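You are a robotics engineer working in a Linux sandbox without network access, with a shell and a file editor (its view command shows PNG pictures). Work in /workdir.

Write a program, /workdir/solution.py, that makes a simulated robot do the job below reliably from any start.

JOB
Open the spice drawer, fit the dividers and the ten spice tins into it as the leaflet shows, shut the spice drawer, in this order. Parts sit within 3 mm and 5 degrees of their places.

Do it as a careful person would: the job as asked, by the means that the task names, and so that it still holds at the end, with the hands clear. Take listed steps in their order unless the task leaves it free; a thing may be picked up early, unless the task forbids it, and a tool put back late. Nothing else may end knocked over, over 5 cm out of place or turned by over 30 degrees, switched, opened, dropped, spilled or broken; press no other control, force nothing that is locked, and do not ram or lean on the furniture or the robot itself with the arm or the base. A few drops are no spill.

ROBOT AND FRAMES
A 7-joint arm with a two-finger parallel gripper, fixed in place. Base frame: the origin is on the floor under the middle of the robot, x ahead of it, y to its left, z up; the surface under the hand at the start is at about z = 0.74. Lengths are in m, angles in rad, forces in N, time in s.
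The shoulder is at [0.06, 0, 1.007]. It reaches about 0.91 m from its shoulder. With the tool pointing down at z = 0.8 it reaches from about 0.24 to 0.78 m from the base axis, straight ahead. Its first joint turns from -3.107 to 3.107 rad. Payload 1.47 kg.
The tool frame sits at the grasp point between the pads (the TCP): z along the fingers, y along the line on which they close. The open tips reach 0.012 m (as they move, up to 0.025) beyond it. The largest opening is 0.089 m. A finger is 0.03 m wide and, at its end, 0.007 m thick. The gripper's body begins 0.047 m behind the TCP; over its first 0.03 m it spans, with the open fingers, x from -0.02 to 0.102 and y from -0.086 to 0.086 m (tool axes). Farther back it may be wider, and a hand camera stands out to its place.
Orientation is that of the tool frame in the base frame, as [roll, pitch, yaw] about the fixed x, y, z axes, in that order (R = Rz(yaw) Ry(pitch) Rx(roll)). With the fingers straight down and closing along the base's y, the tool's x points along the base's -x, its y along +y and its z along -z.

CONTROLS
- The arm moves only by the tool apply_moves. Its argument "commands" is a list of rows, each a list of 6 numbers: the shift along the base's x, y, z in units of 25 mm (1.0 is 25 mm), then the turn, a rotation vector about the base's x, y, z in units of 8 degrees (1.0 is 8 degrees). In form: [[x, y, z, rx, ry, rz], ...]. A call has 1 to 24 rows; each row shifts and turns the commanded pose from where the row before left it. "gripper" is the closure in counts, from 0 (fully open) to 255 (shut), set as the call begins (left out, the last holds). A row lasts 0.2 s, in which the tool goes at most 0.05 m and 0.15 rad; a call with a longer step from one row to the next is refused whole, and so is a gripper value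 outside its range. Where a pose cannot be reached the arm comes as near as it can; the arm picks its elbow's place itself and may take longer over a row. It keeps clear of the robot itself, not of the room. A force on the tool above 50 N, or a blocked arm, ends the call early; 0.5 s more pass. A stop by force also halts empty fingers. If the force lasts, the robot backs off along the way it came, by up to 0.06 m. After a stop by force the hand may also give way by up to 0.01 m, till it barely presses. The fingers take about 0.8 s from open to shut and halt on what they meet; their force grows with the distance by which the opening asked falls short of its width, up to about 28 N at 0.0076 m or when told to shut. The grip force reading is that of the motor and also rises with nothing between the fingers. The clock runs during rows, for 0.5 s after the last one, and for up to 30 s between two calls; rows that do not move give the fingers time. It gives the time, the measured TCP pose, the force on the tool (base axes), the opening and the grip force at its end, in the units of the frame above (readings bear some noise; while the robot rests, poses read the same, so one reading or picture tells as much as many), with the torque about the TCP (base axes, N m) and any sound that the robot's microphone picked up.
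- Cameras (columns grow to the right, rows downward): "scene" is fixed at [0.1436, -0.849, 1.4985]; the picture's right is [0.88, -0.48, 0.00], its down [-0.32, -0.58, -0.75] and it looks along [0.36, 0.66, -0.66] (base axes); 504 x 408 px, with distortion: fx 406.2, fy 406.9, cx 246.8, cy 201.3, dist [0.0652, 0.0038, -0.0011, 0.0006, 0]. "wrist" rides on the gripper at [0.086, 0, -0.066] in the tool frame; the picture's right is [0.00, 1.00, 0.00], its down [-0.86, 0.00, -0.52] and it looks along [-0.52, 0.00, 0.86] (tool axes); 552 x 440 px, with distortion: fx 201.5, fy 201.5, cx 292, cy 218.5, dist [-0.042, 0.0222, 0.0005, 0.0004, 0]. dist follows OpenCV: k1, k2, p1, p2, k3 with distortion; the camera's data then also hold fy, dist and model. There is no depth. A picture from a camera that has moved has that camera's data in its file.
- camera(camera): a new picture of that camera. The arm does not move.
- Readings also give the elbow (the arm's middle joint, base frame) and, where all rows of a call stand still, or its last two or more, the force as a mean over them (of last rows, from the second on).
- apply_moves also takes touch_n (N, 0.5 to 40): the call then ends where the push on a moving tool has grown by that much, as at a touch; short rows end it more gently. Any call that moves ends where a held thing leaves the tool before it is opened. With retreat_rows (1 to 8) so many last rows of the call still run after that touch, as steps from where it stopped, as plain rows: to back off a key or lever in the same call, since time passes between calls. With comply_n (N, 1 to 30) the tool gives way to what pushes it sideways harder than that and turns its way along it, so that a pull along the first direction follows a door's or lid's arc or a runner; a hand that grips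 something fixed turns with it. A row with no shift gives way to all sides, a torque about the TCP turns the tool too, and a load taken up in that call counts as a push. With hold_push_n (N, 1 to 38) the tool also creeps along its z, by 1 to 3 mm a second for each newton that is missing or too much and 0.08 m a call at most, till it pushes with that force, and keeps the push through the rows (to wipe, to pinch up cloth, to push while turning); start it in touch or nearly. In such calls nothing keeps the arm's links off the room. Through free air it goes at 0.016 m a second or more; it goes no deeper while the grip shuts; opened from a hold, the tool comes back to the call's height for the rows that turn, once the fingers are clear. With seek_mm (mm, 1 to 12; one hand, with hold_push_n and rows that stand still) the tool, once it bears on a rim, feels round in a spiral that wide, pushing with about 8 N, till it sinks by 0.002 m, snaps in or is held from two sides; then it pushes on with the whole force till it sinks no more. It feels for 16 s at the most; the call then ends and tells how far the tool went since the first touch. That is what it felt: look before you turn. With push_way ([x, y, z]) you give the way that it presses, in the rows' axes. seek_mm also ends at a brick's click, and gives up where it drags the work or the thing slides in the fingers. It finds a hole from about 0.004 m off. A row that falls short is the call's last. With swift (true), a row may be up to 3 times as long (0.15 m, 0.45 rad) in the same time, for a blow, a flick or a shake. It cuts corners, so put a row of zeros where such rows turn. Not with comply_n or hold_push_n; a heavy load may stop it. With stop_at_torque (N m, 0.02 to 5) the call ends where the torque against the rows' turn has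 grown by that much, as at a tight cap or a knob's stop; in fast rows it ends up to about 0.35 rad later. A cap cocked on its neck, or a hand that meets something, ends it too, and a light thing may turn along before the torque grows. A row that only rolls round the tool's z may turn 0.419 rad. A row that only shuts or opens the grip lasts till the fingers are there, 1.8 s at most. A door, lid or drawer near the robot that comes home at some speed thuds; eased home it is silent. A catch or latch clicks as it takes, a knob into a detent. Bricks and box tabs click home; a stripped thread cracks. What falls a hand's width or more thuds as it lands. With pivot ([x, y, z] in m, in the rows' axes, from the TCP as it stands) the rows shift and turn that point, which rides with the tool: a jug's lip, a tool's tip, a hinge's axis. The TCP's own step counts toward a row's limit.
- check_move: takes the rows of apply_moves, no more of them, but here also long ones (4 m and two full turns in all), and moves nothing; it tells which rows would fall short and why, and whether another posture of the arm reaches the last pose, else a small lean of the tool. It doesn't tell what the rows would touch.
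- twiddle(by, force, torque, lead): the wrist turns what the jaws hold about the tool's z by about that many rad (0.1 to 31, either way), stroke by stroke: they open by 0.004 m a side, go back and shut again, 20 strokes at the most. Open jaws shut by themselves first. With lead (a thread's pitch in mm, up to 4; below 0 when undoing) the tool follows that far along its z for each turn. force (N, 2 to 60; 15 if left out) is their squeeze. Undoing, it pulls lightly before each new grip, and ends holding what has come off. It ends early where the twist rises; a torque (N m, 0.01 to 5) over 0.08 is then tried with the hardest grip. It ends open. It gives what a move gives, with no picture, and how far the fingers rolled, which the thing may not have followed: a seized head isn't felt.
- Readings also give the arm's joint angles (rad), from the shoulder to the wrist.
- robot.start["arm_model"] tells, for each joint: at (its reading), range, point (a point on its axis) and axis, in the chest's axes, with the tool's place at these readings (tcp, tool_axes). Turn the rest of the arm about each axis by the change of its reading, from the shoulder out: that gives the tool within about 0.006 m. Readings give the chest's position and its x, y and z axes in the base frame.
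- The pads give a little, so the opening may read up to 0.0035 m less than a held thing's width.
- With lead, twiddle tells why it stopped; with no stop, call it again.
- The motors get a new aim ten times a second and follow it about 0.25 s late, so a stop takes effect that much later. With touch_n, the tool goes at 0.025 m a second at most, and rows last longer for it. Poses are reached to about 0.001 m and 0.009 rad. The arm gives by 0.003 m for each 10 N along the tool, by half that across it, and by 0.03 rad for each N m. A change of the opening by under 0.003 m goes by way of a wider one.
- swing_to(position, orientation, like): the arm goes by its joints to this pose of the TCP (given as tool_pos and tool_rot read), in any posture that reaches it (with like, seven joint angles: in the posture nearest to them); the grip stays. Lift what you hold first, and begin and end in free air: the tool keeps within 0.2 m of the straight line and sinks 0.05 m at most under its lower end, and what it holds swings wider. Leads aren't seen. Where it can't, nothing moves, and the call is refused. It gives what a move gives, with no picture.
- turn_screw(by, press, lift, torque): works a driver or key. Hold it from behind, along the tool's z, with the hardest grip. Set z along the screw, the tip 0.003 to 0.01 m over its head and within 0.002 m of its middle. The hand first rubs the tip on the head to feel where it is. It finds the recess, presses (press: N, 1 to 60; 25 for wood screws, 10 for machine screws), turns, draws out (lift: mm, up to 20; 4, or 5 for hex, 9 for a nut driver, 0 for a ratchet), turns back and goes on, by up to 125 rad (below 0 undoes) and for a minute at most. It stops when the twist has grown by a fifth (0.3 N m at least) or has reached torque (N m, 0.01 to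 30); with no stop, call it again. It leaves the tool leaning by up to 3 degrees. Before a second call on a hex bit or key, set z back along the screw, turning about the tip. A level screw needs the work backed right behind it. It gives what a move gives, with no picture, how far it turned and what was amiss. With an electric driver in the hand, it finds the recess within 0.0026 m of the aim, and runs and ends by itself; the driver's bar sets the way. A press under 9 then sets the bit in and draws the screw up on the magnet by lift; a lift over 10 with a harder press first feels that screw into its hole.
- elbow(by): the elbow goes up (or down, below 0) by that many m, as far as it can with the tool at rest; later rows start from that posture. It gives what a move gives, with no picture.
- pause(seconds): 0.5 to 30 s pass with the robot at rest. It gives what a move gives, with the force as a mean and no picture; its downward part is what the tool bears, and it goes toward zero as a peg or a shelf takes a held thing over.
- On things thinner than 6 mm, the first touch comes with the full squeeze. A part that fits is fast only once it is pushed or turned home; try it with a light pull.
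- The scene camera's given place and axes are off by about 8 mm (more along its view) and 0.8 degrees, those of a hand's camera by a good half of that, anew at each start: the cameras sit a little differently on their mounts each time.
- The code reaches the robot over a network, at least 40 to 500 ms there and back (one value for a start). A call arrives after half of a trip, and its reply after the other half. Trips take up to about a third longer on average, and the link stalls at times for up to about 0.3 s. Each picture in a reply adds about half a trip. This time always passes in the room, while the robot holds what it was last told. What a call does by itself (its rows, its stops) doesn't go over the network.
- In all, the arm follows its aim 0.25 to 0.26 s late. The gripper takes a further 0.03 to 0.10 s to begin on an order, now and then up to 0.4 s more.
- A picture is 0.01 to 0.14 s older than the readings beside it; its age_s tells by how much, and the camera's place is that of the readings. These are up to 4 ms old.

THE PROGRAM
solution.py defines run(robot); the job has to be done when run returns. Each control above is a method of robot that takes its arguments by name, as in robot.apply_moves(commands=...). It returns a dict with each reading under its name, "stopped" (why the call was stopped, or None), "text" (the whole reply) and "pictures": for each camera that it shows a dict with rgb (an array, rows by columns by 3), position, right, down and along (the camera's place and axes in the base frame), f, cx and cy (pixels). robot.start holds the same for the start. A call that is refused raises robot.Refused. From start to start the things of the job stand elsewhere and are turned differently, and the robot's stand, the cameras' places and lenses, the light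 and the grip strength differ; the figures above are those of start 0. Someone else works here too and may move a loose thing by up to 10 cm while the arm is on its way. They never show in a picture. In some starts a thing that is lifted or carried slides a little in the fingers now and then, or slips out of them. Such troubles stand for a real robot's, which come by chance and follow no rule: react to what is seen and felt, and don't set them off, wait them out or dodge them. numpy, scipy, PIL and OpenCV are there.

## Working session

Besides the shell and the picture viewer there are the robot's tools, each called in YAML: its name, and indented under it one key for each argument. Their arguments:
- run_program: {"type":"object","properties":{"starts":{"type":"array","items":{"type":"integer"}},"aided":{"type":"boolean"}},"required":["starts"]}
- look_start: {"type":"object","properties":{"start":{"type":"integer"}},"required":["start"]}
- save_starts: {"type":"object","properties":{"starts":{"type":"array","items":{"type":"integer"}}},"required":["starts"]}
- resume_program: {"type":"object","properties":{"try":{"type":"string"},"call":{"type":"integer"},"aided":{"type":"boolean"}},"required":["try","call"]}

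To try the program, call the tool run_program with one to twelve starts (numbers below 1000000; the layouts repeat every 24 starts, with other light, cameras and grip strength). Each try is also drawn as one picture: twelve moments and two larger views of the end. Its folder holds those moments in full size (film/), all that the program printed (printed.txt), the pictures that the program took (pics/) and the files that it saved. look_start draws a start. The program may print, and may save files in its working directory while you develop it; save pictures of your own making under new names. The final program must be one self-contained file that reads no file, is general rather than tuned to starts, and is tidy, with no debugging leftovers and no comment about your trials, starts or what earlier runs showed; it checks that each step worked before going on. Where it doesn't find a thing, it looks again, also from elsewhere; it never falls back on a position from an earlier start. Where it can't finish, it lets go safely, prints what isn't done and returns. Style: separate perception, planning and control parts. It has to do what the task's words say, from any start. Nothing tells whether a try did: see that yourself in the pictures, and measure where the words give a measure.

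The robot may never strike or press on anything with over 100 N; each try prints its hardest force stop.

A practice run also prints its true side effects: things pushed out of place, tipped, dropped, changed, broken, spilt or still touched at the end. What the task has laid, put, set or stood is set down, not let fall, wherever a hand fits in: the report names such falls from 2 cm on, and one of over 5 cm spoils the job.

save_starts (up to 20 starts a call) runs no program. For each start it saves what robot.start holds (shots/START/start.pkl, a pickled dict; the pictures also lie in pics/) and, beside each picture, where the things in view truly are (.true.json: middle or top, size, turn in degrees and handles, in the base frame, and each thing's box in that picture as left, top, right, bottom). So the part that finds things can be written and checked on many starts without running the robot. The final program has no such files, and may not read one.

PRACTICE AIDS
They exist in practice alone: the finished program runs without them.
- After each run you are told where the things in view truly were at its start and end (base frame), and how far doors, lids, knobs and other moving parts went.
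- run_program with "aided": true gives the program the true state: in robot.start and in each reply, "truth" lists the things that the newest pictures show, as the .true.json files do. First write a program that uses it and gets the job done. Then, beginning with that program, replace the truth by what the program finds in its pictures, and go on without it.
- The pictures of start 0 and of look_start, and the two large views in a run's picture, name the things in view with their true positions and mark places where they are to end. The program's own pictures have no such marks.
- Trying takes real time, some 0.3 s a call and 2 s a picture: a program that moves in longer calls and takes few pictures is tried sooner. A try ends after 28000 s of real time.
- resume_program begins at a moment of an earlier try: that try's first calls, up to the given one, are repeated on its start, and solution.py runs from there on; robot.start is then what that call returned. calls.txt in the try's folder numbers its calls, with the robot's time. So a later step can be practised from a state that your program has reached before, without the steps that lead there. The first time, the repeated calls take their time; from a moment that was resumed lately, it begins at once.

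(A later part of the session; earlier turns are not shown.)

```bash
cd /workdir && cat src/c_plan.py
```

```text
# ======================================================================================
# Planning: what is known of the table
# ======================================================================================

@dataclass(eq=False)
class Stray:
    """A divider that is neither in the rack nor fitted."""
    pose: Pose
    length: float


@dataclass
class World:
    cabinet: Pose = None
    slide: float = 0.0
    white: np.ndarray = None                        # the table's colour in the wrist camera
    tins: dict = field(default_factory=dict)        # name: pose
    rack: Pose = None
    racked: dict = field(default_factory=lambda: {0: SHORT, 1: SHORT, 2: SHORT, 3: SHORT, 4: LONG})
    fitted: set = field(default_factory=set)        # indices into divider_places
    strays: list = field(default_factory=list)

    @property
    def drawer(self):
        return drawer_frame(self.cabinet, self.slide)

    def rack_solids(self):
        if self.rack is None:
            return []
        return [rack_solid(self.rack)] + [divider_solid(rack_slot(self.rack, slot), length) for slot, length in self.racked.items()]

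    def fitted_solids(self):
        return [divider_solid(*place) for k, place in enumerate(divider_places(self.drawer)) if k in self.fitted]

    def stray_solids(self, without=()):
        return [divider_solid(stray.pose, stray.length) for stray in self.strays if stray not in without]

    def tin_solids(self, without=()):
        return [tin_solid(pose) for name, pose in self.tins.items() if name not in without]

    def hiders(self, without=()):
        """What may stand between a camera and a part."""
        return furniture_hiders(self.cabinet, self.slide) + self.fitted_solids() + self.stray_solids(without) + self.tin_solids(without)

    def backdrop(self, without=()):
        """The plain things, and the things whose colours may be taken for those of a fallen part."""
        rack, *racked = self.rack_solids()
        return ([table_solid(self.cabinet), rack, *furniture_solids(self.cabinet, self.slide)],
                surroundings(self.cabinet) + racked + self.fitted_solids() + self.stray_solids(without) + self.tin_solids(without))

    def obstacles(self, without=()):
        return (furniture_solids(self.cabinet, self.slide) + surroundings(self.cabinet) + self.rack_solids()
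                + self.fitted_solids() + self.stray_solids(without) + self.tin_solids(without))

    def in_tray(self, name):
        x, y, z = self.drawer.local(self.tins[name].p)
        return TRAY_X[0] < x < TRAY_X[1] and abs(y) < TRAY_HALF and z > TRAY_FLOOR + TIN_RADIUS

    def move_drawer(self, slide):
        shift = (self.slide - slide) * self.cabinet.R[:, 0]
        self.tins = {name: pose.shifted(shift) if self.in_tray(name) else pose for name, pose in self.tins.items()}
        self.slide = slide

    def opened(self):
        return replace(self, slide=TRAVEL)


def surroundings(cabinet):
    """Room for the leaflet, and for whatever stands beyond the table's ends."""
    spans = [((LEAFLET_FOOT - 0.03, LEAFLET_Y[0], TABLE_Z), (TABLE_X[1], LEAFLET_Y[1], 0.86)),
             ((LEAFLET_FOOT + 0.04, LEAFLET_Y[0], TABLE_Z), (TABLE_X[1], LEAFLET_Y[1], 1.02))]
    spans += [((TABLE_X[0], s * 0.72, TABLE_Z), (TABLE_X[1], s * 0.9, 0.95)) for s in (-1, 1)]
    return [Box.between(cabinet, np.array(low), np.array(high)) for low, high in spans]


class HeightMap:
    """How high things stand around the robot, each widened by a margin."""
    STEP, HALF = 0.002, 1.1

    def __init__(self, solids, margin):
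        self.heights = np.full((int(2 * self.HALF / self.STEP),) * 2, TABLE_Z, np.float32)
        for points in sorted((solid.surface(0.1) for solid in solids), key=lambda points: points[:, 2].max()):
            widened = (points[:, None] + circle(margin, 12)[0]).reshape(-1, 3)
            cv2.fillConvexPoly(self.heights, cv2.convexHull(self.cells(widened)), float(points[:, 2].max()))

    def cells(self, points):
        return np.clip(np.round((points[..., :2] + self.HALF) / self.STEP), 0, len(self.heights) - 1).astype(np.int32)

    def headroom(self, points):
        """The least height of these points over what stands beneath them."""
        cells = self.cells(points)
        return float((points[..., 2] - self.heights[cells[..., 1], cells[..., 0]]).min())


# ======================================================================================
# Planning: reach and ways
# ======================================================================================

def wrist_joints(tool):
    """Where the arm's last axis begins, and the joint before it when that is nearest to the shoulder."""
    axis = tool.R[:, 2]
    root = tool.p - WRIST_TO_TCP * axis
    inward = SHOULDER - root
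    return root, root + WRIST_OFFSET * unit(inward - axis * (inward @ axis))


def within_reach(tool):
    return np.linalg.norm(wrist_joints(tool)[1] - SHOULDER) < UPPER_ARM + FOREARM - 0.011


def wrist_is_free(tool):
    """Whether, with the elbow up, the hand stands well out of line with the forearm, on the side that the wrist bends to."""
    line = wrist_joints(tool)[1] - SHOULDER
    span, aside = np.linalg.norm(line), unit(np.cross(Z, line))
    dip = np.arccos(np.clip((FOREARM ** 2 + span ** 2 - UPPER_ARM ** 2) / (2 * FOREARM * span), -1, 1))
    beneath = turn((dip + np.pi / 2) * aside) @ unit(line)
    return tool.R[:, 2] @ beneath + 0.6 * abs(tool.R[:, 2] @ aside) > 0.38


def drawn_in(tool):
    """The pose, moved towards the robot as far as its reach demands."""
    while not within_reach(tool) and np.linalg.norm((tool.p - SHOULDER)[:2]) > 0.3:
        tool = tool.shifted(-0.003 * heading(bearing(tool.p)))
    return tool


@lru_cache(maxsize=None)
def hand_points(opening):
    return np.vstack([solid.surface(0.007) for solid in hand_solids(Pose(np.zeros(3), np.eye(3)), opening)])


def arm_points(tool, opening):
    """Points on the hand, and on the underside of the wrist and the forearm."""
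    root, joint = wrist_joints(tool)
    spine = lines([(tool.world((0, 0, -0.17)), root), (root, joint), (joint, (joint + SHOULDER) / 2)], 0.025)[0]
    under = np.vstack([circle(0.055 * np.cos(a), 12)[0] - 0.055 * np.sin(a) * Z for a in (0, 0.7, 1.3)])
    return np.vstack([tool.world(hand_points(round(opening, 3))), (spine[:, None] + under).reshape(-1, 3)])


def hand_angles(tool):
    """The yaw along which the hand's camera faces, and the hand's lean as a rotation vector."""
    lean = turn_onto(-Z, tool.R[:, 2])
    facing = -(turn(-lean) @ tool.R)[:, 0]
    return np.arctan2(facing[1], facing[0]), lean


def twist(tool):
    """About what the arm's last joint reads; it is 0 where the camera faces the shoulder."""
    return wrap(bearing(tool.p) - hand_angles(tool)[0] - np.pi)


def way_between(start, goal, stride):
    """Poses from start to goal, turning the way that keeps the last joint within its range."""
    (yaw, lean), (_, last_lean) = hand_angles(start), hand_angles(goal)
    swing = wrap(bearing(goal.p) - bearing(start.p)) - (twist(goal) - twist(start))
    count = max(1, np.linalg.norm(goal.p - start.p) / stride, (abs(swing) + np.linalg.norm(last_lean - lean)) / 0.14)
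    shares = np.linspace(0, 1, int(np.ceil(count)) + 1)[1:]
    return [Pose(start.p + s * (goal.p - start.p), turn(lean + s * (last_lean - lean)) @ hand_pose(start.p, yaw + s * swing).R)
            for s in shares]


def plan_route(start, goal, opening, obstacles, load=np.zeros((0, 3))):
    """Up, across and down, no higher than the hand and its load (points in the tool's frame) need."""
    level = max(start.p[2], goal.p[2])
    if np.linalg.norm((goal.p - start.p)[:2]) > 0.012 or np.linalg.norm(turn_vector(goal.R @ start.R.T)) > 0.1:
        heights = HeightMap(obstacles, 0.018)
        across = [start.at_height(level), *way_between(start.at_height(level), goal.at_height(level), 0.015)]
        room = min(heights.headroom(np.vstack([arm_points(tool, opening), tool.world(load)])) for tool in across)
        level += max(0.0, 0.012 - room)
    return [drawn_in(tool) for tool in (start.at_height(level), goal.at_height(level), goal)]


def viewpoints_round(point):
    """The hand's poses for seeing a point from its left, from beyond it and from its right."""
    yaws = bearing(point) + np.pi + np.radians([-85, 0, 85])
    return [viewpoint(point - 0.05 * heading(yaw) + 0.17 * Z, yaw) for yaw in yaws]


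def viewpoint(point, yaw):
    """The hand at a point, leant outward and drawn in if it is out of reach."""
    tools = [hand_pose(point, yaw, lean) for lean in (0, 0.15, 0.3)]
    return next(filter(within_reach, tools), drawn_in(tools[-1]))


# ======================================================================================
# Planning: grasps and places
# ======================================================================================

TIN_OPENING, TIN_RELEASE, HANDLE_OPENING = 0.064, 0.0505, 0.036
DIVIDER_OPENING, DIVIDER_RELEASE, FLAT_OPENING = 0.028, 0.018, 0.052
CELL_GRIP, TABLE_GRIP, DIVIDER_GRIP = 0.0125, 0.024, 0.016   # how far the fingertips reach below a part's top
HOVER = 0.06


def first_clear(candidates, opening, obstacles, room=0.008):
    """The first of these tool poses that can be reached from above, with ample room beside and beneath it if possible."""
    candidates = [tool for tool in candidates
                  if abs(twist(tool)) < 1.9 and within_reach(tool) and within_reach(tool.shifted(0.03 * Z)) and wrist_is_free(tool)]
    for margin in (0.012, 0.006, 0.003) if candidates else ():
        heights = HeightMap(obstacles, margin)
        for tool in candidates:
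            if heights.headroom(arm_points(tool, opening)) > min(margin, room):
                return tool
    return None


def pinch(top, yaw, lean, depth, width, roll=0.0):
    """The tool whose pads close on a part to a depth below a point on its top, leant about the closing axis."""
    tool = hand_pose(top, yaw, lean, yaw + np.pi).nudged((0, 0, 0, roll, 0, 0))
    return tool.shifted(-depth / 2 * Z - (tip_reach(width) - depth / 2) * tool.R[:, 2])


def yaws_about(point):
    """Yaws for the hand, those that twist the wrist least first."""
    return [bearing(point) + np.pi + angle for angle in sorted(np.radians(np.arange(-105, 106, 7.5)), key=abs)]


def upright_tin_grasp(world, name):
    """A grasp with which a tin can be set into a cell, or taken from one."""
    top = world.tins[name].p + TIN_HEIGHT / 2 * Z
    if world.in_tray(name):
        return pinch(top, world.cabinet.yaw + np.pi, 0, CELL_GRIP, 2 * TIN_RADIUS)
    return first_clear([pinch(top, yaw, 0, CELL_GRIP, 2 * TIN_RADIUS) for yaw in yaws_about(top)], TIN_OPENING, world.obstacles([name]))


def any_tin_grasp(world, name):
    """A grasp for moving a tin about the table, leant no more than it takes to reach it."""
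    top, obstacles = world.tins[name].p + TIN_HEIGHT / 2 * Z, world.obstacles([name])
    postures = product(np.radians([0, 10, -10, 20, -20, 30, -30, 37, 44, 51, 58]), np.radians([0, 7, -7, 13, -13]))
    for lean, roll in sorted(postures, key=lambda pair: abs(pair[0]) + 3.5 * abs(pair[1])):
        grasp = first_clear([pinch(top, yaw, lean, depth, 2 * TIN_RADIUS, roll) for depth in (TABLE_GRIP, CELL_GRIP)
                             for yaw in yaws_about(top)], TIN_OPENING, obstacles)
        if grasp is not None:
            return grasp
    return None


def handle_grasp(cabinet, slide):
    """Leant forward to clear the cabinet's top; off to one side and leant sideways, so that the wrist stays bent."""
    across = cabinet.local(SHOULDER)[1]
    side = 1 if across < 0 else -1
    point = drawer_frame(cabinet, slide).world((0, side * np.clip(0.11 - abs(across), 0, 0.08), HANDLE_Z))
    tool = hand_pose(point, cabinet.yaw - side * np.pi / 2, 0.45, cabinet.yaw)
    return tool.nudged((0, 0, 0, 0, -0.35, 0)).nudged((0, 0, -0.012, 0, 0, 0))


def drawer_sweep(cabinet):
    """The room that the drawer, and the fingers on its handle, pass through."""
    fingers = cabinet.local(handle_grasp(cabinet, 0).p)[1]
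    spans = [((PANEL_X[0] - TRAVEL, -PANEL_HALF, TABLE_Z), (PANEL_X[1], PANEL_HALF, PANEL_Z[1])),
             ((-TRAVEL - HANDLE_RADIUS, -HANDLE_HALF - HANDLE_RADIUS, TABLE_Z), (0, HANDLE_HALF + HANDLE_RADIUS, PANEL_Z[1])),
             ((-TRAVEL - 0.075, fingers - 0.025, TABLE_Z), (0, fingers + 0.025, PANEL_Z[1]))]
    return [Box.between(cabinet, np.array(low), np.array(high)) for low, high in spans]


def blocks_drawer(cabinet, points, margin=0.007):
    return min(box.distance(points).min() for box in drawer_sweep(cabinet)) < margin


def tins_to_move(world):
    """The tins that block the drawer or that an upright hand cannot take beside the open drawer, nearest first."""
    names = [name for name, pose in world.tins.items()
             if blocks_drawer(world.cabinet, tin_solid(pose).surface()) or upright_tin_grasp(world.opened(), name) is None]
    return sorted(names, key=lambda name: np.linalg.norm(world.tins[name].p - SHOULDER))


def parking_places(world, name):
    """Free places for a tin within easy reach: roomy ones first, and among them the near ones."""
    spots = Plane(world.cabinet.at_height(TABLE_Z + TIN_HEIGHT / 2), (TABLE_X[0] + 0.045, 0.2),
                  (TABLE_Y[0] + 0.055, TABLE_Y[1] - 0.055), 0.01).points.reshape(-1, 3)
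    fixed = np.min([solid.distance(spots) for solid in drawer_sweep(world.cabinet) + world.opened().obstacles(world.tins)], 0)
    loose = np.min([np.ones(len(spots))] + [solid.distance(spots) for solid in world.tin_solids([name])], 0)
    room = np.minimum(fixed, loose)
    reach = np.linalg.norm((spots - SHOULDER)[:, :2], axis=1)
    cost = np.linalg.norm(spots - world.tins[name].p, axis=1) + 40 * np.maximum(0.05 - room, 0)
    usable = np.flatnonzero((room > 0.036) & (reach < 0.675) & (reach > 0.33))
    return [Pose.upright(*spots[k]) for k in usable[np.argsort(cost[usable])]]


def plan_parking(world, name, held):
    """The tool pose at which to set a held tin down on the table; held is the tin in the tool's frame."""
    obstacles = world.obstacles([name])
    for place in parking_places(world, name)[:60]:
        tool = first_clear([Pose.upright(*place.p, yaw) @ held.inverse() for yaw in yaws_about(place.p)], TIN_RELEASE, obstacles)
        if tool is not None and upright_tin_grasp(replace(world.opened(), tins={**world.tins, name: place}), name):
            return tool
    return None


def divider_grasp(pose, length, obstacles):
    """From above. A short divider is taken by its half away from the camera, as the long one will cross its middle."""
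    offsets = (0, GUIDE_PITCH) if length == LONG else (0.031, 0.024, 0.036)
    yaws = sorted((pose.yaw, pose.yaw + np.pi), key=lambda yaw: abs(twist(hand_pose(pose.p, yaw))))
    for lean in np.radians([0, 7, 14]):
        grasp = first_clear([pinch(pose.p + HIGH / 2 * Z + offset * heading(yaw), yaw, lean, DIVIDER_GRIP, THICK)
                             for yaw in yaws for offset in offsets], DIVIDER_OPENING, obstacles)
        if grasp is not None:
            return grasp
    return None


def racked_grasp(world, slot):
    others = replace(world, racked={k: length for k, length in world.racked.items() if k != slot})
    return divider_grasp(rack_slot(world.rack, slot), world.racked[slot], others.obstacles())


def is_standing(pose):
    return abs(pose.R[2, 0]) < 0.03 and pose.R[2, 2] > 0.993


def sits_in(pose, place):
    """Whether a divider stands in the guides of a place, at whatever depth."""
    ends = place.local(pose.world([(-SHORT / 2, 0, 0), (0, 0, 0), (SHORT / 2, 0, 0)]))
    return pose.R[2, 2] > 0.99 and np.abs(ends[:, 1]).max() < 0.003 and abs(ends[1, 0]) < 0.004 and ends[:, 2].max() < HIGH / 2


def fallen_grasps(stray, entry, closing, depth, width, rolls):
    """Tools that come at one side of a divider and close along an axis, both given in its own frame.

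    They may be rolled towards the vertical. Those nearest to its middle and squarest to it come first.
    """
    side = Pose(entry * (0, THICK / 2, HIGH / 2), np.column_stack([np.cross(entry, closing), closing, -entry]))
    offsets = [s * offset for offset in np.arange(0, stray.length / 2 - 0.012, 0.015) for s in (1, -1)][1:]
    choices = product(offsets, rolls, np.radians([0, 7, -7, 14, -14]), (0, np.pi))
    tools = []
    for offset, roll, pitch, spin in sorted(choices, key=lambda choice: np.abs(choice[:3]) @ (5, 1, 2)):
        frame = (stray.pose @ side).nudged((offset, 0, 0, 0, 0, spin))
        frame = frame.nudged((0, 0, 0, np.clip(np.arctan2(frame.R[2, 1], -frame.R[2, 2]), -roll, roll), pitch, 0))
        tools.append(frame.nudged((0, 0, depth - tip_reach(width), 0, 0, 0)))
    return [tool for tool in tools if tool.R[2, 2] < -0.6]


def plan_stray_grasp(world, stray):
    """The tool, the width that it grips and its opening for picking up a stray divider, or None."""
    obstacles, (_, facing, rising) = world.obstacles([stray]), stray.pose.R[2]
    ways = []
    if rising > 0.45:
        ways += [(fallen_grasps(stray, Z, Y, DIVIDER_GRIP, THICK, (0, 0.25)), THICK, opening) for opening in (DIVIDER_OPENING, 0.02)]
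        ways += [(fallen_grasps(stray, Z, Y, 0.012, THICK, (0.5,)), THICK, DIVIDER_OPENING)]
    if abs(facing) > 0.6:
        ways += [(fallen_grasps(stray, np.sign(facing) * Y, Z, 0.002, HIGH, (0.06, 0.2)), HIGH, opening) for opening in (FLAT_OPENING, 0.047)]
    for tools, width, opening in ways:
        tool = first_clear(tools, opening, obstacles, 0.0015)
        if tool is not None:
            return tool, width, opening
    return None


def squared_up(held, width):
    """A part's pose in the tool's frame once the pads have centred it and turned it parallel to them."""
    across = held.R[:, np.abs(held.R[1]).argmax()]
    pads, swing = (tip_reach(width) - 0.006) * Z, turn(turn_onto(across, np.sign(across[1]) * Y))
    return Pose((pads + swing @ (held.p - pads)) * (1, 0, 1), swing @ held.R)


def abreast(cabinet, limit):
    """The y in the cabinet's frame that is nearest to the robot, within a limit."""
    return float(np.clip(cabinet.local(SHOULDER)[1], -limit, limit))


def ledge_place(world, length, held):
    """A divider that is held flat, laid along the top of the drawer's front with its upper edge jutting over the tray."""
    normal = -np.sign(held.R[2, 1]) * Z
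    middle = (PANEL_X[1] + 0.016 - HIGH / 2, abreast(world.cabinet, PANEL_HALF - length / 2), PANEL_Z[1] + THICK / 2)
    return world.drawer @ Pose(np.array(middle), np.column_stack([np.cross(normal, X), normal, X]))


def ledge_grasp(world, place):
    """The tool that reaches back over the tray for that jutting edge; as it shuts, it tips the divider up."""
    corner = world.drawer.world((PANEL_X[0], world.drawer.local(place.p)[1], PANEL_Z[1]))
    tools = [hand_pose(corner, world.cabinet.yaw + side * np.pi / 2, np.radians(55), world.cabinet.yaw + np.pi) for side in (1, -1)]
    tool = min(tools, key=lambda tool: abs(twist(tool)))
    return tool.nudged((0, np.sign(tool.R[2, 1]) * THICK / 2, -tip_reach(THICK) - 0.015, 0, 0, 0))


def standing_place(world, length, held):
    """A free place on the cabinet's top at which to stand a held divider, so that it can be gripped afresh."""
    for x in (0.065, 0.1):
        places = [world.cabinet @ Pose.upright(x, abreast(world.cabinet, CABINET_HALF - length / 2), CABINET_TOP + HIGH / 2, side * np.pi / 2)
                  for side in (1, -1)]
        if all(solid.distance(places[0].p) > 0.03 for solid in world.stray_solids()):
            break
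    return min(places, key=lambda place: abs(twist(place @ held.inverse())))


def rack_grasp(rack):
    """The tool on the pair of ribs in the rack's middle."""
    yaw = min((rack.yaw, rack.yaw + np.pi), key=lambda yaw: abs(twist(hand_pose(rack.p, yaw))))
    return pinch(rack.p + (RACK_TOP - rack.p[2]) * Z, yaw, 0, 0.008, RIB_PAIR)


def plan_rack_place(world):
    """The nearest place at which the rack clears the drawer and leaves every divider within grasp, or None."""
    moves = product(np.arange(-8, 9) / 100, np.arange(-6, 15) / 100, np.radians([0, 12, -12, 24, -24]))
    shape = world.rack.local(np.vstack([solid.surface(0.012) for solid in world.rack_solids()]))
    staying = surroundings(world.cabinet) + world.tin_solids()
    for x, y, yaw in sorted(moves, key=lambda move: np.hypot(*move[:2]) + 0.1 * abs(move[2])):
        place, slack = world.rack @ Pose.upright(x, y, 0, yaw), 0.006 if any((x, y, yaw)) else 0.0
        points = place.world(shape)
        if blocks_drawer(world.cabinet, points, 0.005 + 1.5 * slack):
            continue
        if slack and (world.cabinet.local(points[points[:, 2] < RACK_FLOOR])[:, 0].min() < TABLE_X[0] + 0.01
                      or min(solid.distance(points).min() for solid in staying) < 0.01):
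            continue
        if all(racked_grasp(replace(world.opened(), rack=place @ Pose.upright(0, np.sign(slot - 2) * slack), tins={}), slot)
               for slot in (4, 0, 3, 1)):
            return place
    return None
```

```bash
cd /workdir && cat src/d_control.py src/z_dev.py
```

```text
# ======================================================================================
# Control
# ======================================================================================

class Slipped(Exception):
    """The part has left the fingers."""


class Unfinished(Exception):
    """The job cannot go on."""


class Arm:
    """The arm, its gripper and its cameras. A stride is the way that the tool goes in one row."""
    BRISK, LADEN, SLOW, CREEP = 0.047, 0.036, 0.01, 0.002
    REST = [0.0] * 6

    def __init__(self, robot):
        self.robot, self.state = robot, robot.start
        self.camera = Camera()
        self.on_tool = self.pose.inverse() @ View(robot.start["pictures"]["wrist"], self.camera).given
        self.aim = self.pose    # the commanded pose, from which rows are counted
        self.gripped = None     # the width of what the fingers hold

    @property
    def pose(self):
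        return Pose(np.array(self.state["tool_pos"], float), Rotation.from_euler("xyz", self.state["tool_rot"]).as_matrix())

    @property
    def opening(self):
        return self.state["width"]

    @property
    def force(self):
        return np.array(self.state.get("mean force", self.state["wrist_force"]), float)

    @property
    def torque(self):
        return np.array(self.state["wrist_torque"], float)

    @property
    def contorted(self):
        """Whether the wrist has flipped over, or the upper arm has twisted or swung far out."""
        joints, aside = self.state["joint angles"], unit(np.cross(Z, wrist_joints(self.pose)[1] - SHOULDER))
        return joints[5] < -0.2 or abs(joints[2]) > 1.5 or abs(aside @ (self.state["elbow"] - SHOULDER)) > 0.13

    def look(self):
        return View(self.robot.camera(camera="wrist")["pictures"]["wrist"], self.camera, self.on_tool, self.opening)

    def look_at_scene(self):
        return View(self.robot.camera(camera="scene")["pictures"]["scene"], Camera())

    def send(self, rows, **options):
        """Run rows; tells whether they were stopped early."""
        for first in range(0, len(rows), 24):
            self.state = self.robot.apply_moves(commands=rows[first:first + 24], **options)
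            if self.state["stopped"] is not None:
                return True
        return False

    def track_aim(self, aim):
        """The tool wavers round its commanded pose; the larger a miss, the more it counts as a change of that pose."""
        shift, tilt = self.pose.p - aim.p, turn_vector(self.pose.R @ aim.R.T)
        if np.linalg.norm(self.force) > 2.5 and np.linalg.norm(shift) < 0.005:
            self.aim = aim
        else:
            self.aim = Pose(aim.p + shift * min(1, np.linalg.norm(shift) / 0.005),
                            turn(tilt * min(1, np.linalg.norm(tilt) / 0.035)) @ aim.R)

    def move(self, goals, stride=None, touch=None, opening=None, dwell=0):
        """Go through these poses in turn, then rest for some rows; tells whether the move was stopped early."""
        stride = stride or (self.LADEN if self.gripped else self.BRISK)
        rows, here, way = [], self.aim, unit(goals[-1].p - self.aim.p)
        for goal in goals:
            if np.linalg.norm(goal.p - here.p) < 0.004 and goal is not goals[-1] and np.allclose(goal.R, here.R, atol=0.02):
                continue
            rows += [self.REST] if rows else []
            for pose in way_between(here, goal, stride):
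                rows.append([*((pose.p - here.p) / 0.025).tolist(), *(turn_vector(pose.R @ here.R.T) / np.radians(8)).tolist()])
                here = pose
        options = {} if touch is None else {"touch_n": touch}
        if opening is not None:
            options["gripper"] = self.counts(opening)
        stopped = self.send(rows + [self.REST] * dwell, **options)
        if self.gripped and stopped and touch is None:
            self.send([self.REST] * 2)
        self.track_aim(here.shifted(way * (way @ (self.pose.p - here.p))) if stopped else here)
        if self.gripped and self.opening < self.gripped - 0.003:
            self.open(self.gripped + 0.01)
            raise Slipped
        return stopped

    def settle(self, goal, tolerance, marks=((0, 0, 0),), tries=4):
        """Correct the pose till these points in the tool's frame are over their places; gives the miss left."""
        for attempt in range(tries + 1):
            miss = np.linalg.norm((self.pose.world(marks) - goal.world(marks)) * (1, 1, 0.4), axis=1).max()
            if miss < tolerance or attempt == tries:
                return miss
            self.move([goal])

    def swing(self, point):
        """Go by the joints to a high point, with the hand upright and the elbow up."""
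        tool = hand_pose(point, bearing(point) + np.pi)
        self.state = self.robot.swing_to(position=tool.p.tolist(), orientation=Rotation.from_matrix(tool.R).as_euler("xyz").tolist(),
                                         like=[float(bearing(point)), -0.2, 0.0, 1.9, 0.0, 1.4, 0.0])
        self.track_aim(tool)

    @staticmethod
    def counts(opening):
        return int(np.clip(round(255 * (1 - opening / FULL_OPENING)), 0, 255))

    def open(self, opening):
        self.gripped = None
        self.send([self.REST], gripper=self.counts(opening))

    def squeeze(self, width):
        """Shut the fingers; tells whether they hold something of about this width."""
        self.send([self.REST], gripper=255)
        holds = width - 0.0035 < self.opening < width + 0.003
        self.gripped = self.opening if holds else None
        return holds


# ---------------- development wrapper (not part of the final program) ----------------
import pickle, time, traceback, os
np.set_printoptions(suppress=True, precision=1, linewidth=220)
REC = []
def log(*a):
    with open('dev.txt', 'a') as f: print(*a, file=f)
class Recorder:
    def __init__(s, robot):
        s.r, s.start, s.Refused, s.n = robot, robot.start, robot.Refused, 0
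        s.truth = robot.start.get('truth', [])
        s.f = open('rec.pkl', 'wb'); s.dump('start', {}, robot.start)
    def dump(s, name, k, r):
        r = dict(r)
        if r.get('pictures'):
            r['pictures'] = {c: {**p, 'rgb': cv2.imencode('.png', np.asarray(p['rgb'], np.uint8))[1]} for c, p in r['pictures'].items()}
        pickle.dump((name, k, r), s.f); s.f.flush()
    def __getattr__(s, name):
        def call(**k):
            r = getattr(s.r, name)(**k); s.n += 1; s.dump(name, k, r)
            s.truth = r.get('truth', s.truth)
            return r
        return call
def instrument(rec):
    def short(x):
        if isinstance(x, Stray): return 'S' + short(x.pose)
        if isinstance(x, Pose): return f"P{x.p*1e3}y{np.degrees(x.yaw):.1f}"
        if isinstance(x, (View, np.ndarray, partial)) or callable(x): return '.'
        if isinstance(x, (list, tuple)): return '[' + ','.join(short(y) for y in x[:4]) + ']'
        if isinstance(x, float): return f'{x:.4f}'
        return str(x)
    depth = [0]
    def trace(cls, name):
        f = getattr(cls, name)
        def g(self, *a, **k):
            log(f"{'  '*depth[0]}> {name} {' '.join(short(x) for x in a)} #{rec.n}"); depth[0] += 1
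            try: r = f(self, *a, **k)
            finally: depth[0] -= 1
            if r is not None and not isinstance(r, View): log(f"{'  '*depth[0]}< {name} {short(r)}")
            return r
        setattr(cls, name, g)
    for name, f in list(vars(Job).items()):
        if callable(f) and name not in ('__init__', 'loose_tins', 'rise', 'tin_views', 'look_with', 'look_from', 'check_slide', 'travel', 'keep_drawer_open'): trace(Job, name)
    move = Arm.move
    def logged_move(self, goals, *a, **k):
        try: return move(self, goals, *a, **k)
        finally:
            g, s = goals[-1], self.state
            held = ''
            if self.gripped and rec.truth:
                t = min(rec.truth, key=lambda t: np.linalg.norm(self.pose.p - t['centre']))
                held = f" {t['name']} in tool {self.pose.local(t['centre'])*1e3} tilt {t.get('tilt')}"
            log(f"{'  '*depth[0]}#{rec.n} t{s['time']:.0f} to {g.p*1e3} err {(self.pose.p-g.p)*1e3} {np.degrees(turn_vector(self.pose.R@g.R.T))} F{s.get('mean force', s['wrist_force'])} T{s['wrist_torque']} w{s['width']*1e3:.1f}"
                f" q3 {s['joint angles'][2]:.2f} q7 {s['joint angles'][6]:.2f}{held} {'STOP '+s['stopped'][11:50] if s['stopped'] else ''}")
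    Arm.move = logged_move
    def watch(name, show):
        f = globals()[name]
        def g(*a, **k):
            t = time.process_time(); r = f(*a, **k); log(f"{'  '*depth[0]}= {name} {show(r, a)} ({time.process_time()-t:.1f}s)"); return r
        globals()[name] = g
    def off(p, word):
        L = [t for t in rec.truth if word in t['name']]
        if not L: return f'{p.p*1e3}'
        return f"err{(p.p-min(L, key=lambda t: np.linalg.norm(p.p-t['centre']))['centre'])*1e3}"
    watch('search_cabinet', lambda r, a: f'{short(r[0])} {r[1]:.2f}')
    watch('calibrate', lambda r, a: f"{short(r[0])} slide {r[1]*1e3:.1f} sup {r[2].support:.2f} cam {a[0][0].camera.error*1e3} true {[(t['handles'], t['now']) for t in rec.truth if 'handles' in t]}")
    watch('read_plan', lambda r, a: r)
    watch('locate_rack', lambda r, a: f'{short(r[0])} {r[1]:.2f}')
    watch('locate_tins', lambda r, a: ' '.join(f'{n} {off(p, n)}' for n, p in r.items()))
    watch('measure_slide', lambda r, a: f"{r[0]*1e3:.2f} sup {r[1].support:.2f} n {r[1].count} true {[t['now'] for t in rec.truth if 'now' in t]}")
    watch('fit_held', lambda r, a: f"moved {a[1].local(r[0].p)*1e3} {np.degrees(turn_vector(a[1].R.T@r[0].R))} sup {r[1].support:.2f} {off(r[0], '')}")
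    watch('fit_standing_divider', lambda r, a: f"moved {a[1].local(r[0].p)*1e3} {np.degrees(wrap(r[0].yaw-a[1].yaw)):.1f} sup {r[1].support:.2f} {off(r[0], 'divider')}")
    watch('locate_fallen_divider', lambda r, a: r and f"{short(r)} z-row {r.R[2]*100} {off(r, 'divider')} true {[(t['yaw'], t['tilt'], t['foot_top_z']) for t in sorted(rec.truth, key=lambda t: np.linalg.norm(r.p-t['centre']))[:1]]}")
    watch('plan_stray_grasp', lambda r, a: r and f"{short(r[0])} in part {a[1].pose.local(r[0].p)*1e3} lean {np.degrees(hand_angles(r[0])[1])} {r[1:]}")
    watch('plan_rack_place', lambda r, a: short(r))
    watch('tins_to_move', lambda r, a: r)
final_run = run
def plain(x):
    if isinstance(x, list): return [plain(v) for v in x]
    if isinstance(x, Stray): return ('Stray', plain(x.pose), x.length)
    if isinstance(x, Pose): return ('Pose', x.p.tolist(), x.R.tolist())
    if isinstance(x, np.ndarray): return ('array', x.tolist())
    if isinstance(x, dict): return {k: plain(v) for k, v in x.items()}
    if isinstance(x, np.floating): return float(x)
    return x
def unplain(x):
    if isinstance(x, list): return [unplain(v) for v in x]
    if isinstance(x, tuple) and x and x[0] == 'Stray': return Stray(unplain(x[1]), x[2])
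    if isinstance(x, tuple) and x and x[0] == 'Pose': return Pose(np.array(x[1]), np.array(x[2]))
    if isinstance(x, tuple) and x and x[0] == 'array': return np.array(x[1])
    if isinstance(x, dict): return {k: unplain(v) for k, v in x.items()}
    return x
def dump_state(job, n):
    st = dict(world=plain(vars(job.world)), plan=job.plan, rack_home=plain(job.rack_home), error=plain(job.arm.camera.error), on_tool=plain(job.arm.on_tool), aim=plain(job.arm.aim), n=n)
    with open(f'state_{n}.txt', 'w') as f: f.write(repr(st))
def log_parts(job, rec, tag):
    w = job.world
    for t in rec.truth:
        if 'divider' in t['name'] or 'tin' in t['name']: log(tag, t['name'], w.drawer.local(t['centre'])*1e3, t.get('tilt'), round(t.get('yaw', 0)-np.degrees(w.cabinet.yaw), 1))
def run(robot):
    rec = Recorder(robot); instrument(rec); REC.append(rec)
    shut = Job.shut_drawer
    def shut_drawer(self):
        if rec.truth: self.look_from(-0.09, 0, 0.97, np.pi); log_parts(self, rec, 'FINAL')
        shut(self)
    Job.shut_drawer = shut_drawer
    for name in ('open_drawer', 'fit_divider', 'fit_tin', 'shut_drawer', 'return_rack', 'find_stray', 'find_tins'):
        def saving(self, *a, f=getattr(Job, name)): dump_state(self, rec.n); return f(self, *a)
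        setattr(Job, name, saving)
    try:
        if STATE is None: final_run(rec)
        else:
            st = unplain(STATE); rec.n = st['n']
            rec.start = {**rec.start, **robot.apply_moves(commands=[[0.0] * 6])}
            rec.start['pictures'] = {c: robot.camera(camera=c)['pictures'][c] for c in ('wrist', 'scene')}; rec.n += 3
            job = Job(rec); job.world = World(**st['world']); job.plan, job.rack_home = st['plan'], st['rack_home']
            job.arm.camera.error, job.arm.on_tool = st['error'], st['on_tool']
            if 'aim' in st: job.arm.aim = st['aim']
            experiment(job, rec)
    except Exception: print(traceback.format_exc()[-1500:])
    print('calls', rec.n)
```

```bash
cd /workdir && sed -n 1,300p src/e_job.py
```

```text
# ======================================================================================
# The job
# ======================================================================================

# Where the hand looks from, in the cabinet's frame: x, y, z and the yaw of its camera.
CABINET_VIEWS = [(-0.02, -0.14, 1.02, np.pi / 2), (0.0, 0.0, 1.0, np.pi), (-0.02, 0.14, 1.02, -np.pi / 2)]
LEAFLET_VIEWS = [(-0.03, 0.29, 1.0, -np.pi / 2), (0.02, 0.24, 0.97, -np.pi / 2), (0.0, 0.15, 1.0, np.pi / 2)]
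TIN_VIEWS = [(-0.09, -0.06, 1.0, np.pi), (-0.06, -0.38, 1.0, 2.5), (0.06, -0.36, 1.0, np.pi / 2)]
FURTHER_VIEWS = [[(-0.1, 0.3, 1.0, np.pi)], [(-0.12, -0.2, 0.95, np.pi / 2), (-0.15, -0.5, 0.95, 2.3)], [(0.12, -0.3, 0.98, 1.2)],
                 [(0.0, 0.35, 1.0, -np.pi / 2), (-0.15, 0.1, 0.98, -np.pi / 2)]]
DRAWER_VIEWS = [(-0.07, -0.03, 0.94, -np.pi / 2), (-0.09, 0.0, 0.93, np.pi), (-0.07, 0.03, 0.94, np.pi / 2)]


class Job:
    def __init__(self, robot):
        self.arm, self.world = Arm(robot), World()
        self.first_scene = View(robot.start["pictures"]["scene"], Camera())
        self.plan = None            # the tins' names, cell by cell
        self.rack_home = None       # where the rack stood, while it is out of the drawer's way
        self.shut_views = []

    # ---- Getting about ----

    def travel(self, goal, opening=None, load=np.zeros((0, 3)), without=()):
        arm = self.arm
        for attempt in range(3):
            if attempt == 2 or (arm.contorted and not arm.gripped):
                self.go_home()
            route = plan_route(arm.aim, goal, max(arm.opening, opening or 0), self.world.obstacles(without), load)
            if arm.move(route, opening=opening):
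                raise Unfinished("the arm met something on its way")
            if np.linalg.norm(arm.pose.p - route[-1].p) < 0.012:
                return

    def rise(self, by, stride=None):
        self.arm.move([drawn_in(self.arm.aim.shifted(by * Z))], stride)

    def go_home(self):
        self.arm.move([drawn_in(self.arm.pose.at_height(max(self.arm.pose.p[2], 1.04)))])
        self.arm.swing(self.world.cabinet.world((-0.17, 0.05, 1.1)))

    def look_with(self, tool):
        self.travel(tool, None if self.arm.gripped else FULL_OPENING)
        return self.arm.look()

    def look_from(self, x, y, z, yaw):
        return self.look_with(viewpoint(self.world.cabinet.world((x, y, z)), self.world.cabinet.yaw + yaw))

    def look_round(self, point):
        return [self.look_with(tool) for tool in viewpoints_round(point)]

    def take(self, grasp, width, opening, tolerance=0.0015):
        """Come down round a part and grip it; tells whether it is held."""
        arm = self.arm
        arm.move([grasp.shifted(0.03 * Z)], opening=opening)
        arm.settle(grasp.shifted(0.03 * Z), 0.0025, tries=2)
        arm.move([grasp], touch=4)
        if arm.pose.p[2] < grasp.p[2] + 0.004:
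            arm.settle(grasp, tolerance, tries=2)
            if arm.squeeze(width):
                return True
            arm.open(opening)
        self.rise(HOVER)
        return False

    # ---- Finding things ----

    def find_cabinet(self):
        """Find the cabinet from afar, then measure it, and the wrist camera's mount, from three sides."""
        world, views = self.world, [self.first_scene]
        for _ in range(3):
            world.cabinet, score = search_cabinet(views)
            self.go_home()
            if score < 0.7:
                world.cabinet, _ = search_cabinet([self.arm.look_at_scene()])
            self.shut_views = [self.look_from(*spot) for spot in CABINET_VIEWS]
            rough, _ = search_cabinet(self.shut_views, world.cabinet)
            world.cabinet, _, fit = calibrate(self.shut_views, [], rough, 0.0, (10, 7, 5, 4, 3, 2, 2))
            if fit.support > 0.6:
                world.white = table_colour(self.shut_views, world.cabinet, 0.0)
                return
            self.arm.camera.error, views = np.zeros(6), []
            for angle in np.radians([-60, -15, 30, 75]):
                self.arm.move([drawn_in(self.arm.pose.at_height(1.15))])
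                self.arm.swing(SHOULDER + 0.55 * heading(angle) + 0.15 * Z)
                views.append(self.arm.look())
        raise Unfinished("the spice drawer was not found")

    def refine_cabinet(self):
        self.world.cabinet = calibrate(self.shut_views, [], self.world.cabinet, 0.0, (6, 4, 3, 2, 2))[0]

    def read_leaflet(self):
        for spot in LEAFLET_VIEWS:
            self.shut_views.append(self.look_from(*spot))
            self.refine_cabinet()
            if self.world.rack is None:
                self.spot_rack(self.shut_views[-1])
            self.plan = read_plan(self.shut_views[-1], self.world.cabinet, self.world.white)
            if self.plan:
                return
        raise Unfinished("the leaflet could not be read")

    def spot_rack(self, view, near=None):
        """Look for the rack in a view, on the cabinet's left or near a guess; tells whether it is there."""
        world = self.world
        if near is None:
            plane, yaws = Plane(world.cabinet, (-0.42, 0.3), (-0.1, 0.65), 0.003), world.cabinet.yaw + np.radians(np.arange(-60, 61, 2))
        else:
            plane, yaws = Plane(near, (-0.2, 0.2), (-0.2, 0.2), 0.002), near.yaw + np.radians(np.arange(-14, 15, 2))
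        rack, score = locate_rack(view, plane, yaws, world.racked, world.white, world.hiders())
        if score > 0.4:
            world.rack = rack
        return score > 0.4

    def find_rack(self):
        for spot in [(-0.1, 0.3, 1.02, np.pi), *LEAFLET_VIEWS]:
            if self.spot_rack(self.look_from(*spot)):
                return
        raise Unfinished("the rack with the dividers was not found")

    def tin_views(self, missing):
        """Ever more views of the table: where the missing tins were last seen, and then all over it."""
        yield [self.look_from(*spot) for spot in TIN_VIEWS]
        for name in [name for name in self.world.tins if name in missing]:
            if name in missing:
                yield self.look_round(self.world.tins[name].p)
        for spots in FURTHER_VIEWS:
            yield [self.look_from(*spot) for spot in spots]

    def find_tins(self, names, at_hand=()):
        """Look over the table till these tins are all found, beginning with the views at hand."""
        world, missing, views = self.world, set(names), []
        plane = Plane(world.cabinet.at_height(TABLE_Z + TIN_HEIGHT), (TABLE_X[0] - 0.02, 0.38), (TABLE_Y[0] - 0.02, TABLE_Y[1]), 0.002)
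        for more in chain([at_hand] if at_hand else [], self.tin_views(missing)):
            views += more
            found = locate_tins(views, plane, names, world.white, world.hiders(names) + world.rack_solids())
            world.tins.update(found)
            missing -= set(found)
            if not missing:
                return
        raise Unfinished("no sight of: " + ", ".join(missing))

    def spot_tin(self, name, within):
        """Look for a tin near where it is thought to be; tells whether it is there."""
        world = self.world
        plane = Plane(world.tins[name].shifted(TIN_HEIGHT / 2 * Z), (-within, within), (-within, within), 0.0015)
        found = locate_tins([self.arm.look()], plane, [name], world.white, world.hiders([name]))
        world.tins.update(found)
        return bool(found)

    def loose_tins(self):
        return [name for name in TIN_COLOURS if name not in self.world.tins or not self.world.in_tray(name)]

    def check_slide(self, view, solids=()):
        world = self.world
        fits = [measure_slide(view, world.cabinet, world.slide + more, [*world.tin_solids(), *solids]) for more in (0, -0.006, -0.012)]
        slide, fit = best_of(fits)
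        if fit.support > 0.5:
            world.move_drawer(slide)

    # ---- The rack ----

    def drag_rack(self, goal):
        arm, world = self.arm, self.world
        for _ in range(5):
            self.travel(rack_grasp(world.rack).shifted(0.1 * Z), RIB_PAIR + 0.011)
            expected = world.rack
            if not self.spot_rack(arm.look(), expected):
                self.find_rack()
            elif np.linalg.norm(world.rack.world((0, 0.1, 0)) - goal.world((0, 0.1, 0))) + np.linalg.norm(world.rack.p - goal.p) < 0.01:
                return
            elif np.linalg.norm(world.rack.p - expected.p) < 0.015 and self.take(rack_grasp(world.rack), RIB_PAIR, RIB_PAIR + 0.011):
                held = arm.pose.inverse() @ world.rack
                try:
                    arm.move([goal @ held.inverse()], arm.SLOW, touch=12)
                    arm.settle(goal @ held.inverse(), 0.002, tries=1)
                except Slipped:
                    pass
                world.rack = Pose.upright(*(arm.pose @ held).p[:2], 0, (arm.pose @ held).yaw)
                arm.open(RIB_PAIR + 0.011)
        raise Unfinished("the rack could not be moved")

    def make_way(self):
        """Move the rack and the tins out of the drawer's way, and look that it is clear."""
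        world = self.world
        for _ in range(4):
            place = plan_rack_place(world)
            if place is None:
                raise Unfinished("there is no room for the rack beside the open drawer")
            in_way, rack_stays = tins_to_move(world), np.allclose(place.p, world.rack.p) and np.allclose(place.R, world.rack.R)
            if rack_stays and not in_way:
                return
            if not rack_stays:
                self.rack_home = self.rack_home or world.rack
                self.drag_rack(place)
            for name in in_way:
                self.park_tin(name)
            self.find_tins(list(TIN_COLOURS))
        raise Unfinished("the drawer's way could not be cleared")

    def return_rack(self):
        if self.rack_home is not None:
            self.drag_rack(self.rack_home)

    # ---- The drawer ----

    def slide_drawer(self, slide):
        """Take the handle, bring the drawer near one end of its travel and ease it against the stop."""
        arm, world = self.arm, self.world
        grasp = handle_grasp(world.cabinet, world.slide)
        self.travel(grasp.shifted(0.09 * Z), HANDLE_OPENING)
        if not self.take(grasp, 2 * HANDLE_RADIUS, HANDLE_OPENING, 0.002):
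            return
        start, before, outward = arm.aim, world.slide, -world.cabinet.R[:, 0]
        beyond = 0.004 if slide else -0.004
        try:
            for _ in range(3):
                if not arm.move([start.shifted((slide - before - 2 * beyond) * outward)], touch=12):
                    break
            arm.move([start.shifted((slide - before + beyond) * outward)], arm.CREEP / 2, touch=5)
        except Slipped:
            pass
        world.move_drawer(float(np.clip(before + (arm.pose.p - start.p) @ outward, 0, TRAVEL)))
        arm.open(HANDLE_OPENING)
        self.rise(0.09)

    def open_drawer(self):
        world = self.world
        for _ in range(3):
            self.slide_drawer(TRAVEL)
            if world.slide > TRAVEL - 0.01:
                views = [self.look_from(*spot) for spot in DRAWER_VIEWS]
                world.cabinet, slide, fit = calibrate(self.shut_views, views, world.cabinet, world.slide, (6, 4, 3, 2, 2), world.tin_solids())
                world.move_drawer(slide)
                if fit.support > 0.6 and slide > TRAVEL - 0.005:
                    return
        raise Unfinished("the drawer did not open")

    def keep_drawer_open(self):
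        if self.world.slide < TRAVEL - 0.006:
            self.slide_drawer(TRAVEL)

    def shut_drawer(self):
        world = self.world
        for _ in range(3):
            self.slide_drawer(0.0)
            self.check_slide(self.look_from(-0.06, 0.0, 0.93, -np.pi / 2))
            if world.slide < 0.002:
                return
        raise Unfinished("the drawer did not shut")

    # ---- The dividers ----

    def take_standing(self, planned, expected, length, view, without=()):
        """Grip an upright divider that the view shows near its expected pose; gives its pose in the tool's frame, or None."""
        arm, world = self.arm, self.world
        pose, fit = fit_standing_divider([wood_view(view, world.white)], expected, length, world.hiders(without))
        if fit.support < 0.7 or np.linalg.norm(pose.p - expected.p) > 0.008 or abs(wrap(pose.yaw - expected.yaw)) > 0.1:
            return None
        if not self.take(pose @ expected.inverse() @ planned, THICK, DIVIDER_OPENING):
            return None
        return arm.pose.inverse() @ Pose.upright(*pose.p, hand_angles(arm.pose)[0])

    def take_racked(self, slot):
        world, expected = self.world, self.world.rack
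        self.travel(racked_grasp(world, slot).shifted(HOVER * Z), DIVIDER_OPENING)
        view = self.arm.look()
        if not self.spot_rack(view, expected):
            self.find_rack()
        elif np.linalg.norm(world.rack.p - expected.p) < 0.012 and racked_grasp(world, slot):
            held = self.take_standing(racked_grasp(world, slot), rack_slot(world.rack, slot), world.racked[slot], view)
            if held is not None:
                del world.racked[slot]
                self.rise(0.025, self.arm.SLOW)
                return held
        return None

    def find_stray(self, stray):
        """Look for a loose divider round where it was last known to be, and then round the rack and the drawer."""
        world = self.world

        def search(point):
            silhouettes = [wood_silhouette(view, world.white, world.backdrop([stray])) for view in self.look_round(point)]
            return locate_fallen_divider(silhouettes, point, stray.length)

        tray = world.drawer.world((TRAY_MIDDLE, 0, TRAY_FLOOR))
        for point in (stray.pose.p, rack_slot(world.rack, 2).p, tray, (tray + rack_slot(world.rack, 2).p) / 2):
            pose = search(point)
            if pose is not None and np.linalg.norm(pose.p - point) > 0.05:
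                pose = search(pose.p)
            if pose is not None:
                stray.pose = pose
                return
        raise Unfinished("a divider has fallen out of sight")

    def stand_divider(self, held, length):
        """Stand the held divider on the cabinet's top and let go of it."""
        arm, world = self.arm, self.world
        place = standing_place(world, length, held)
```

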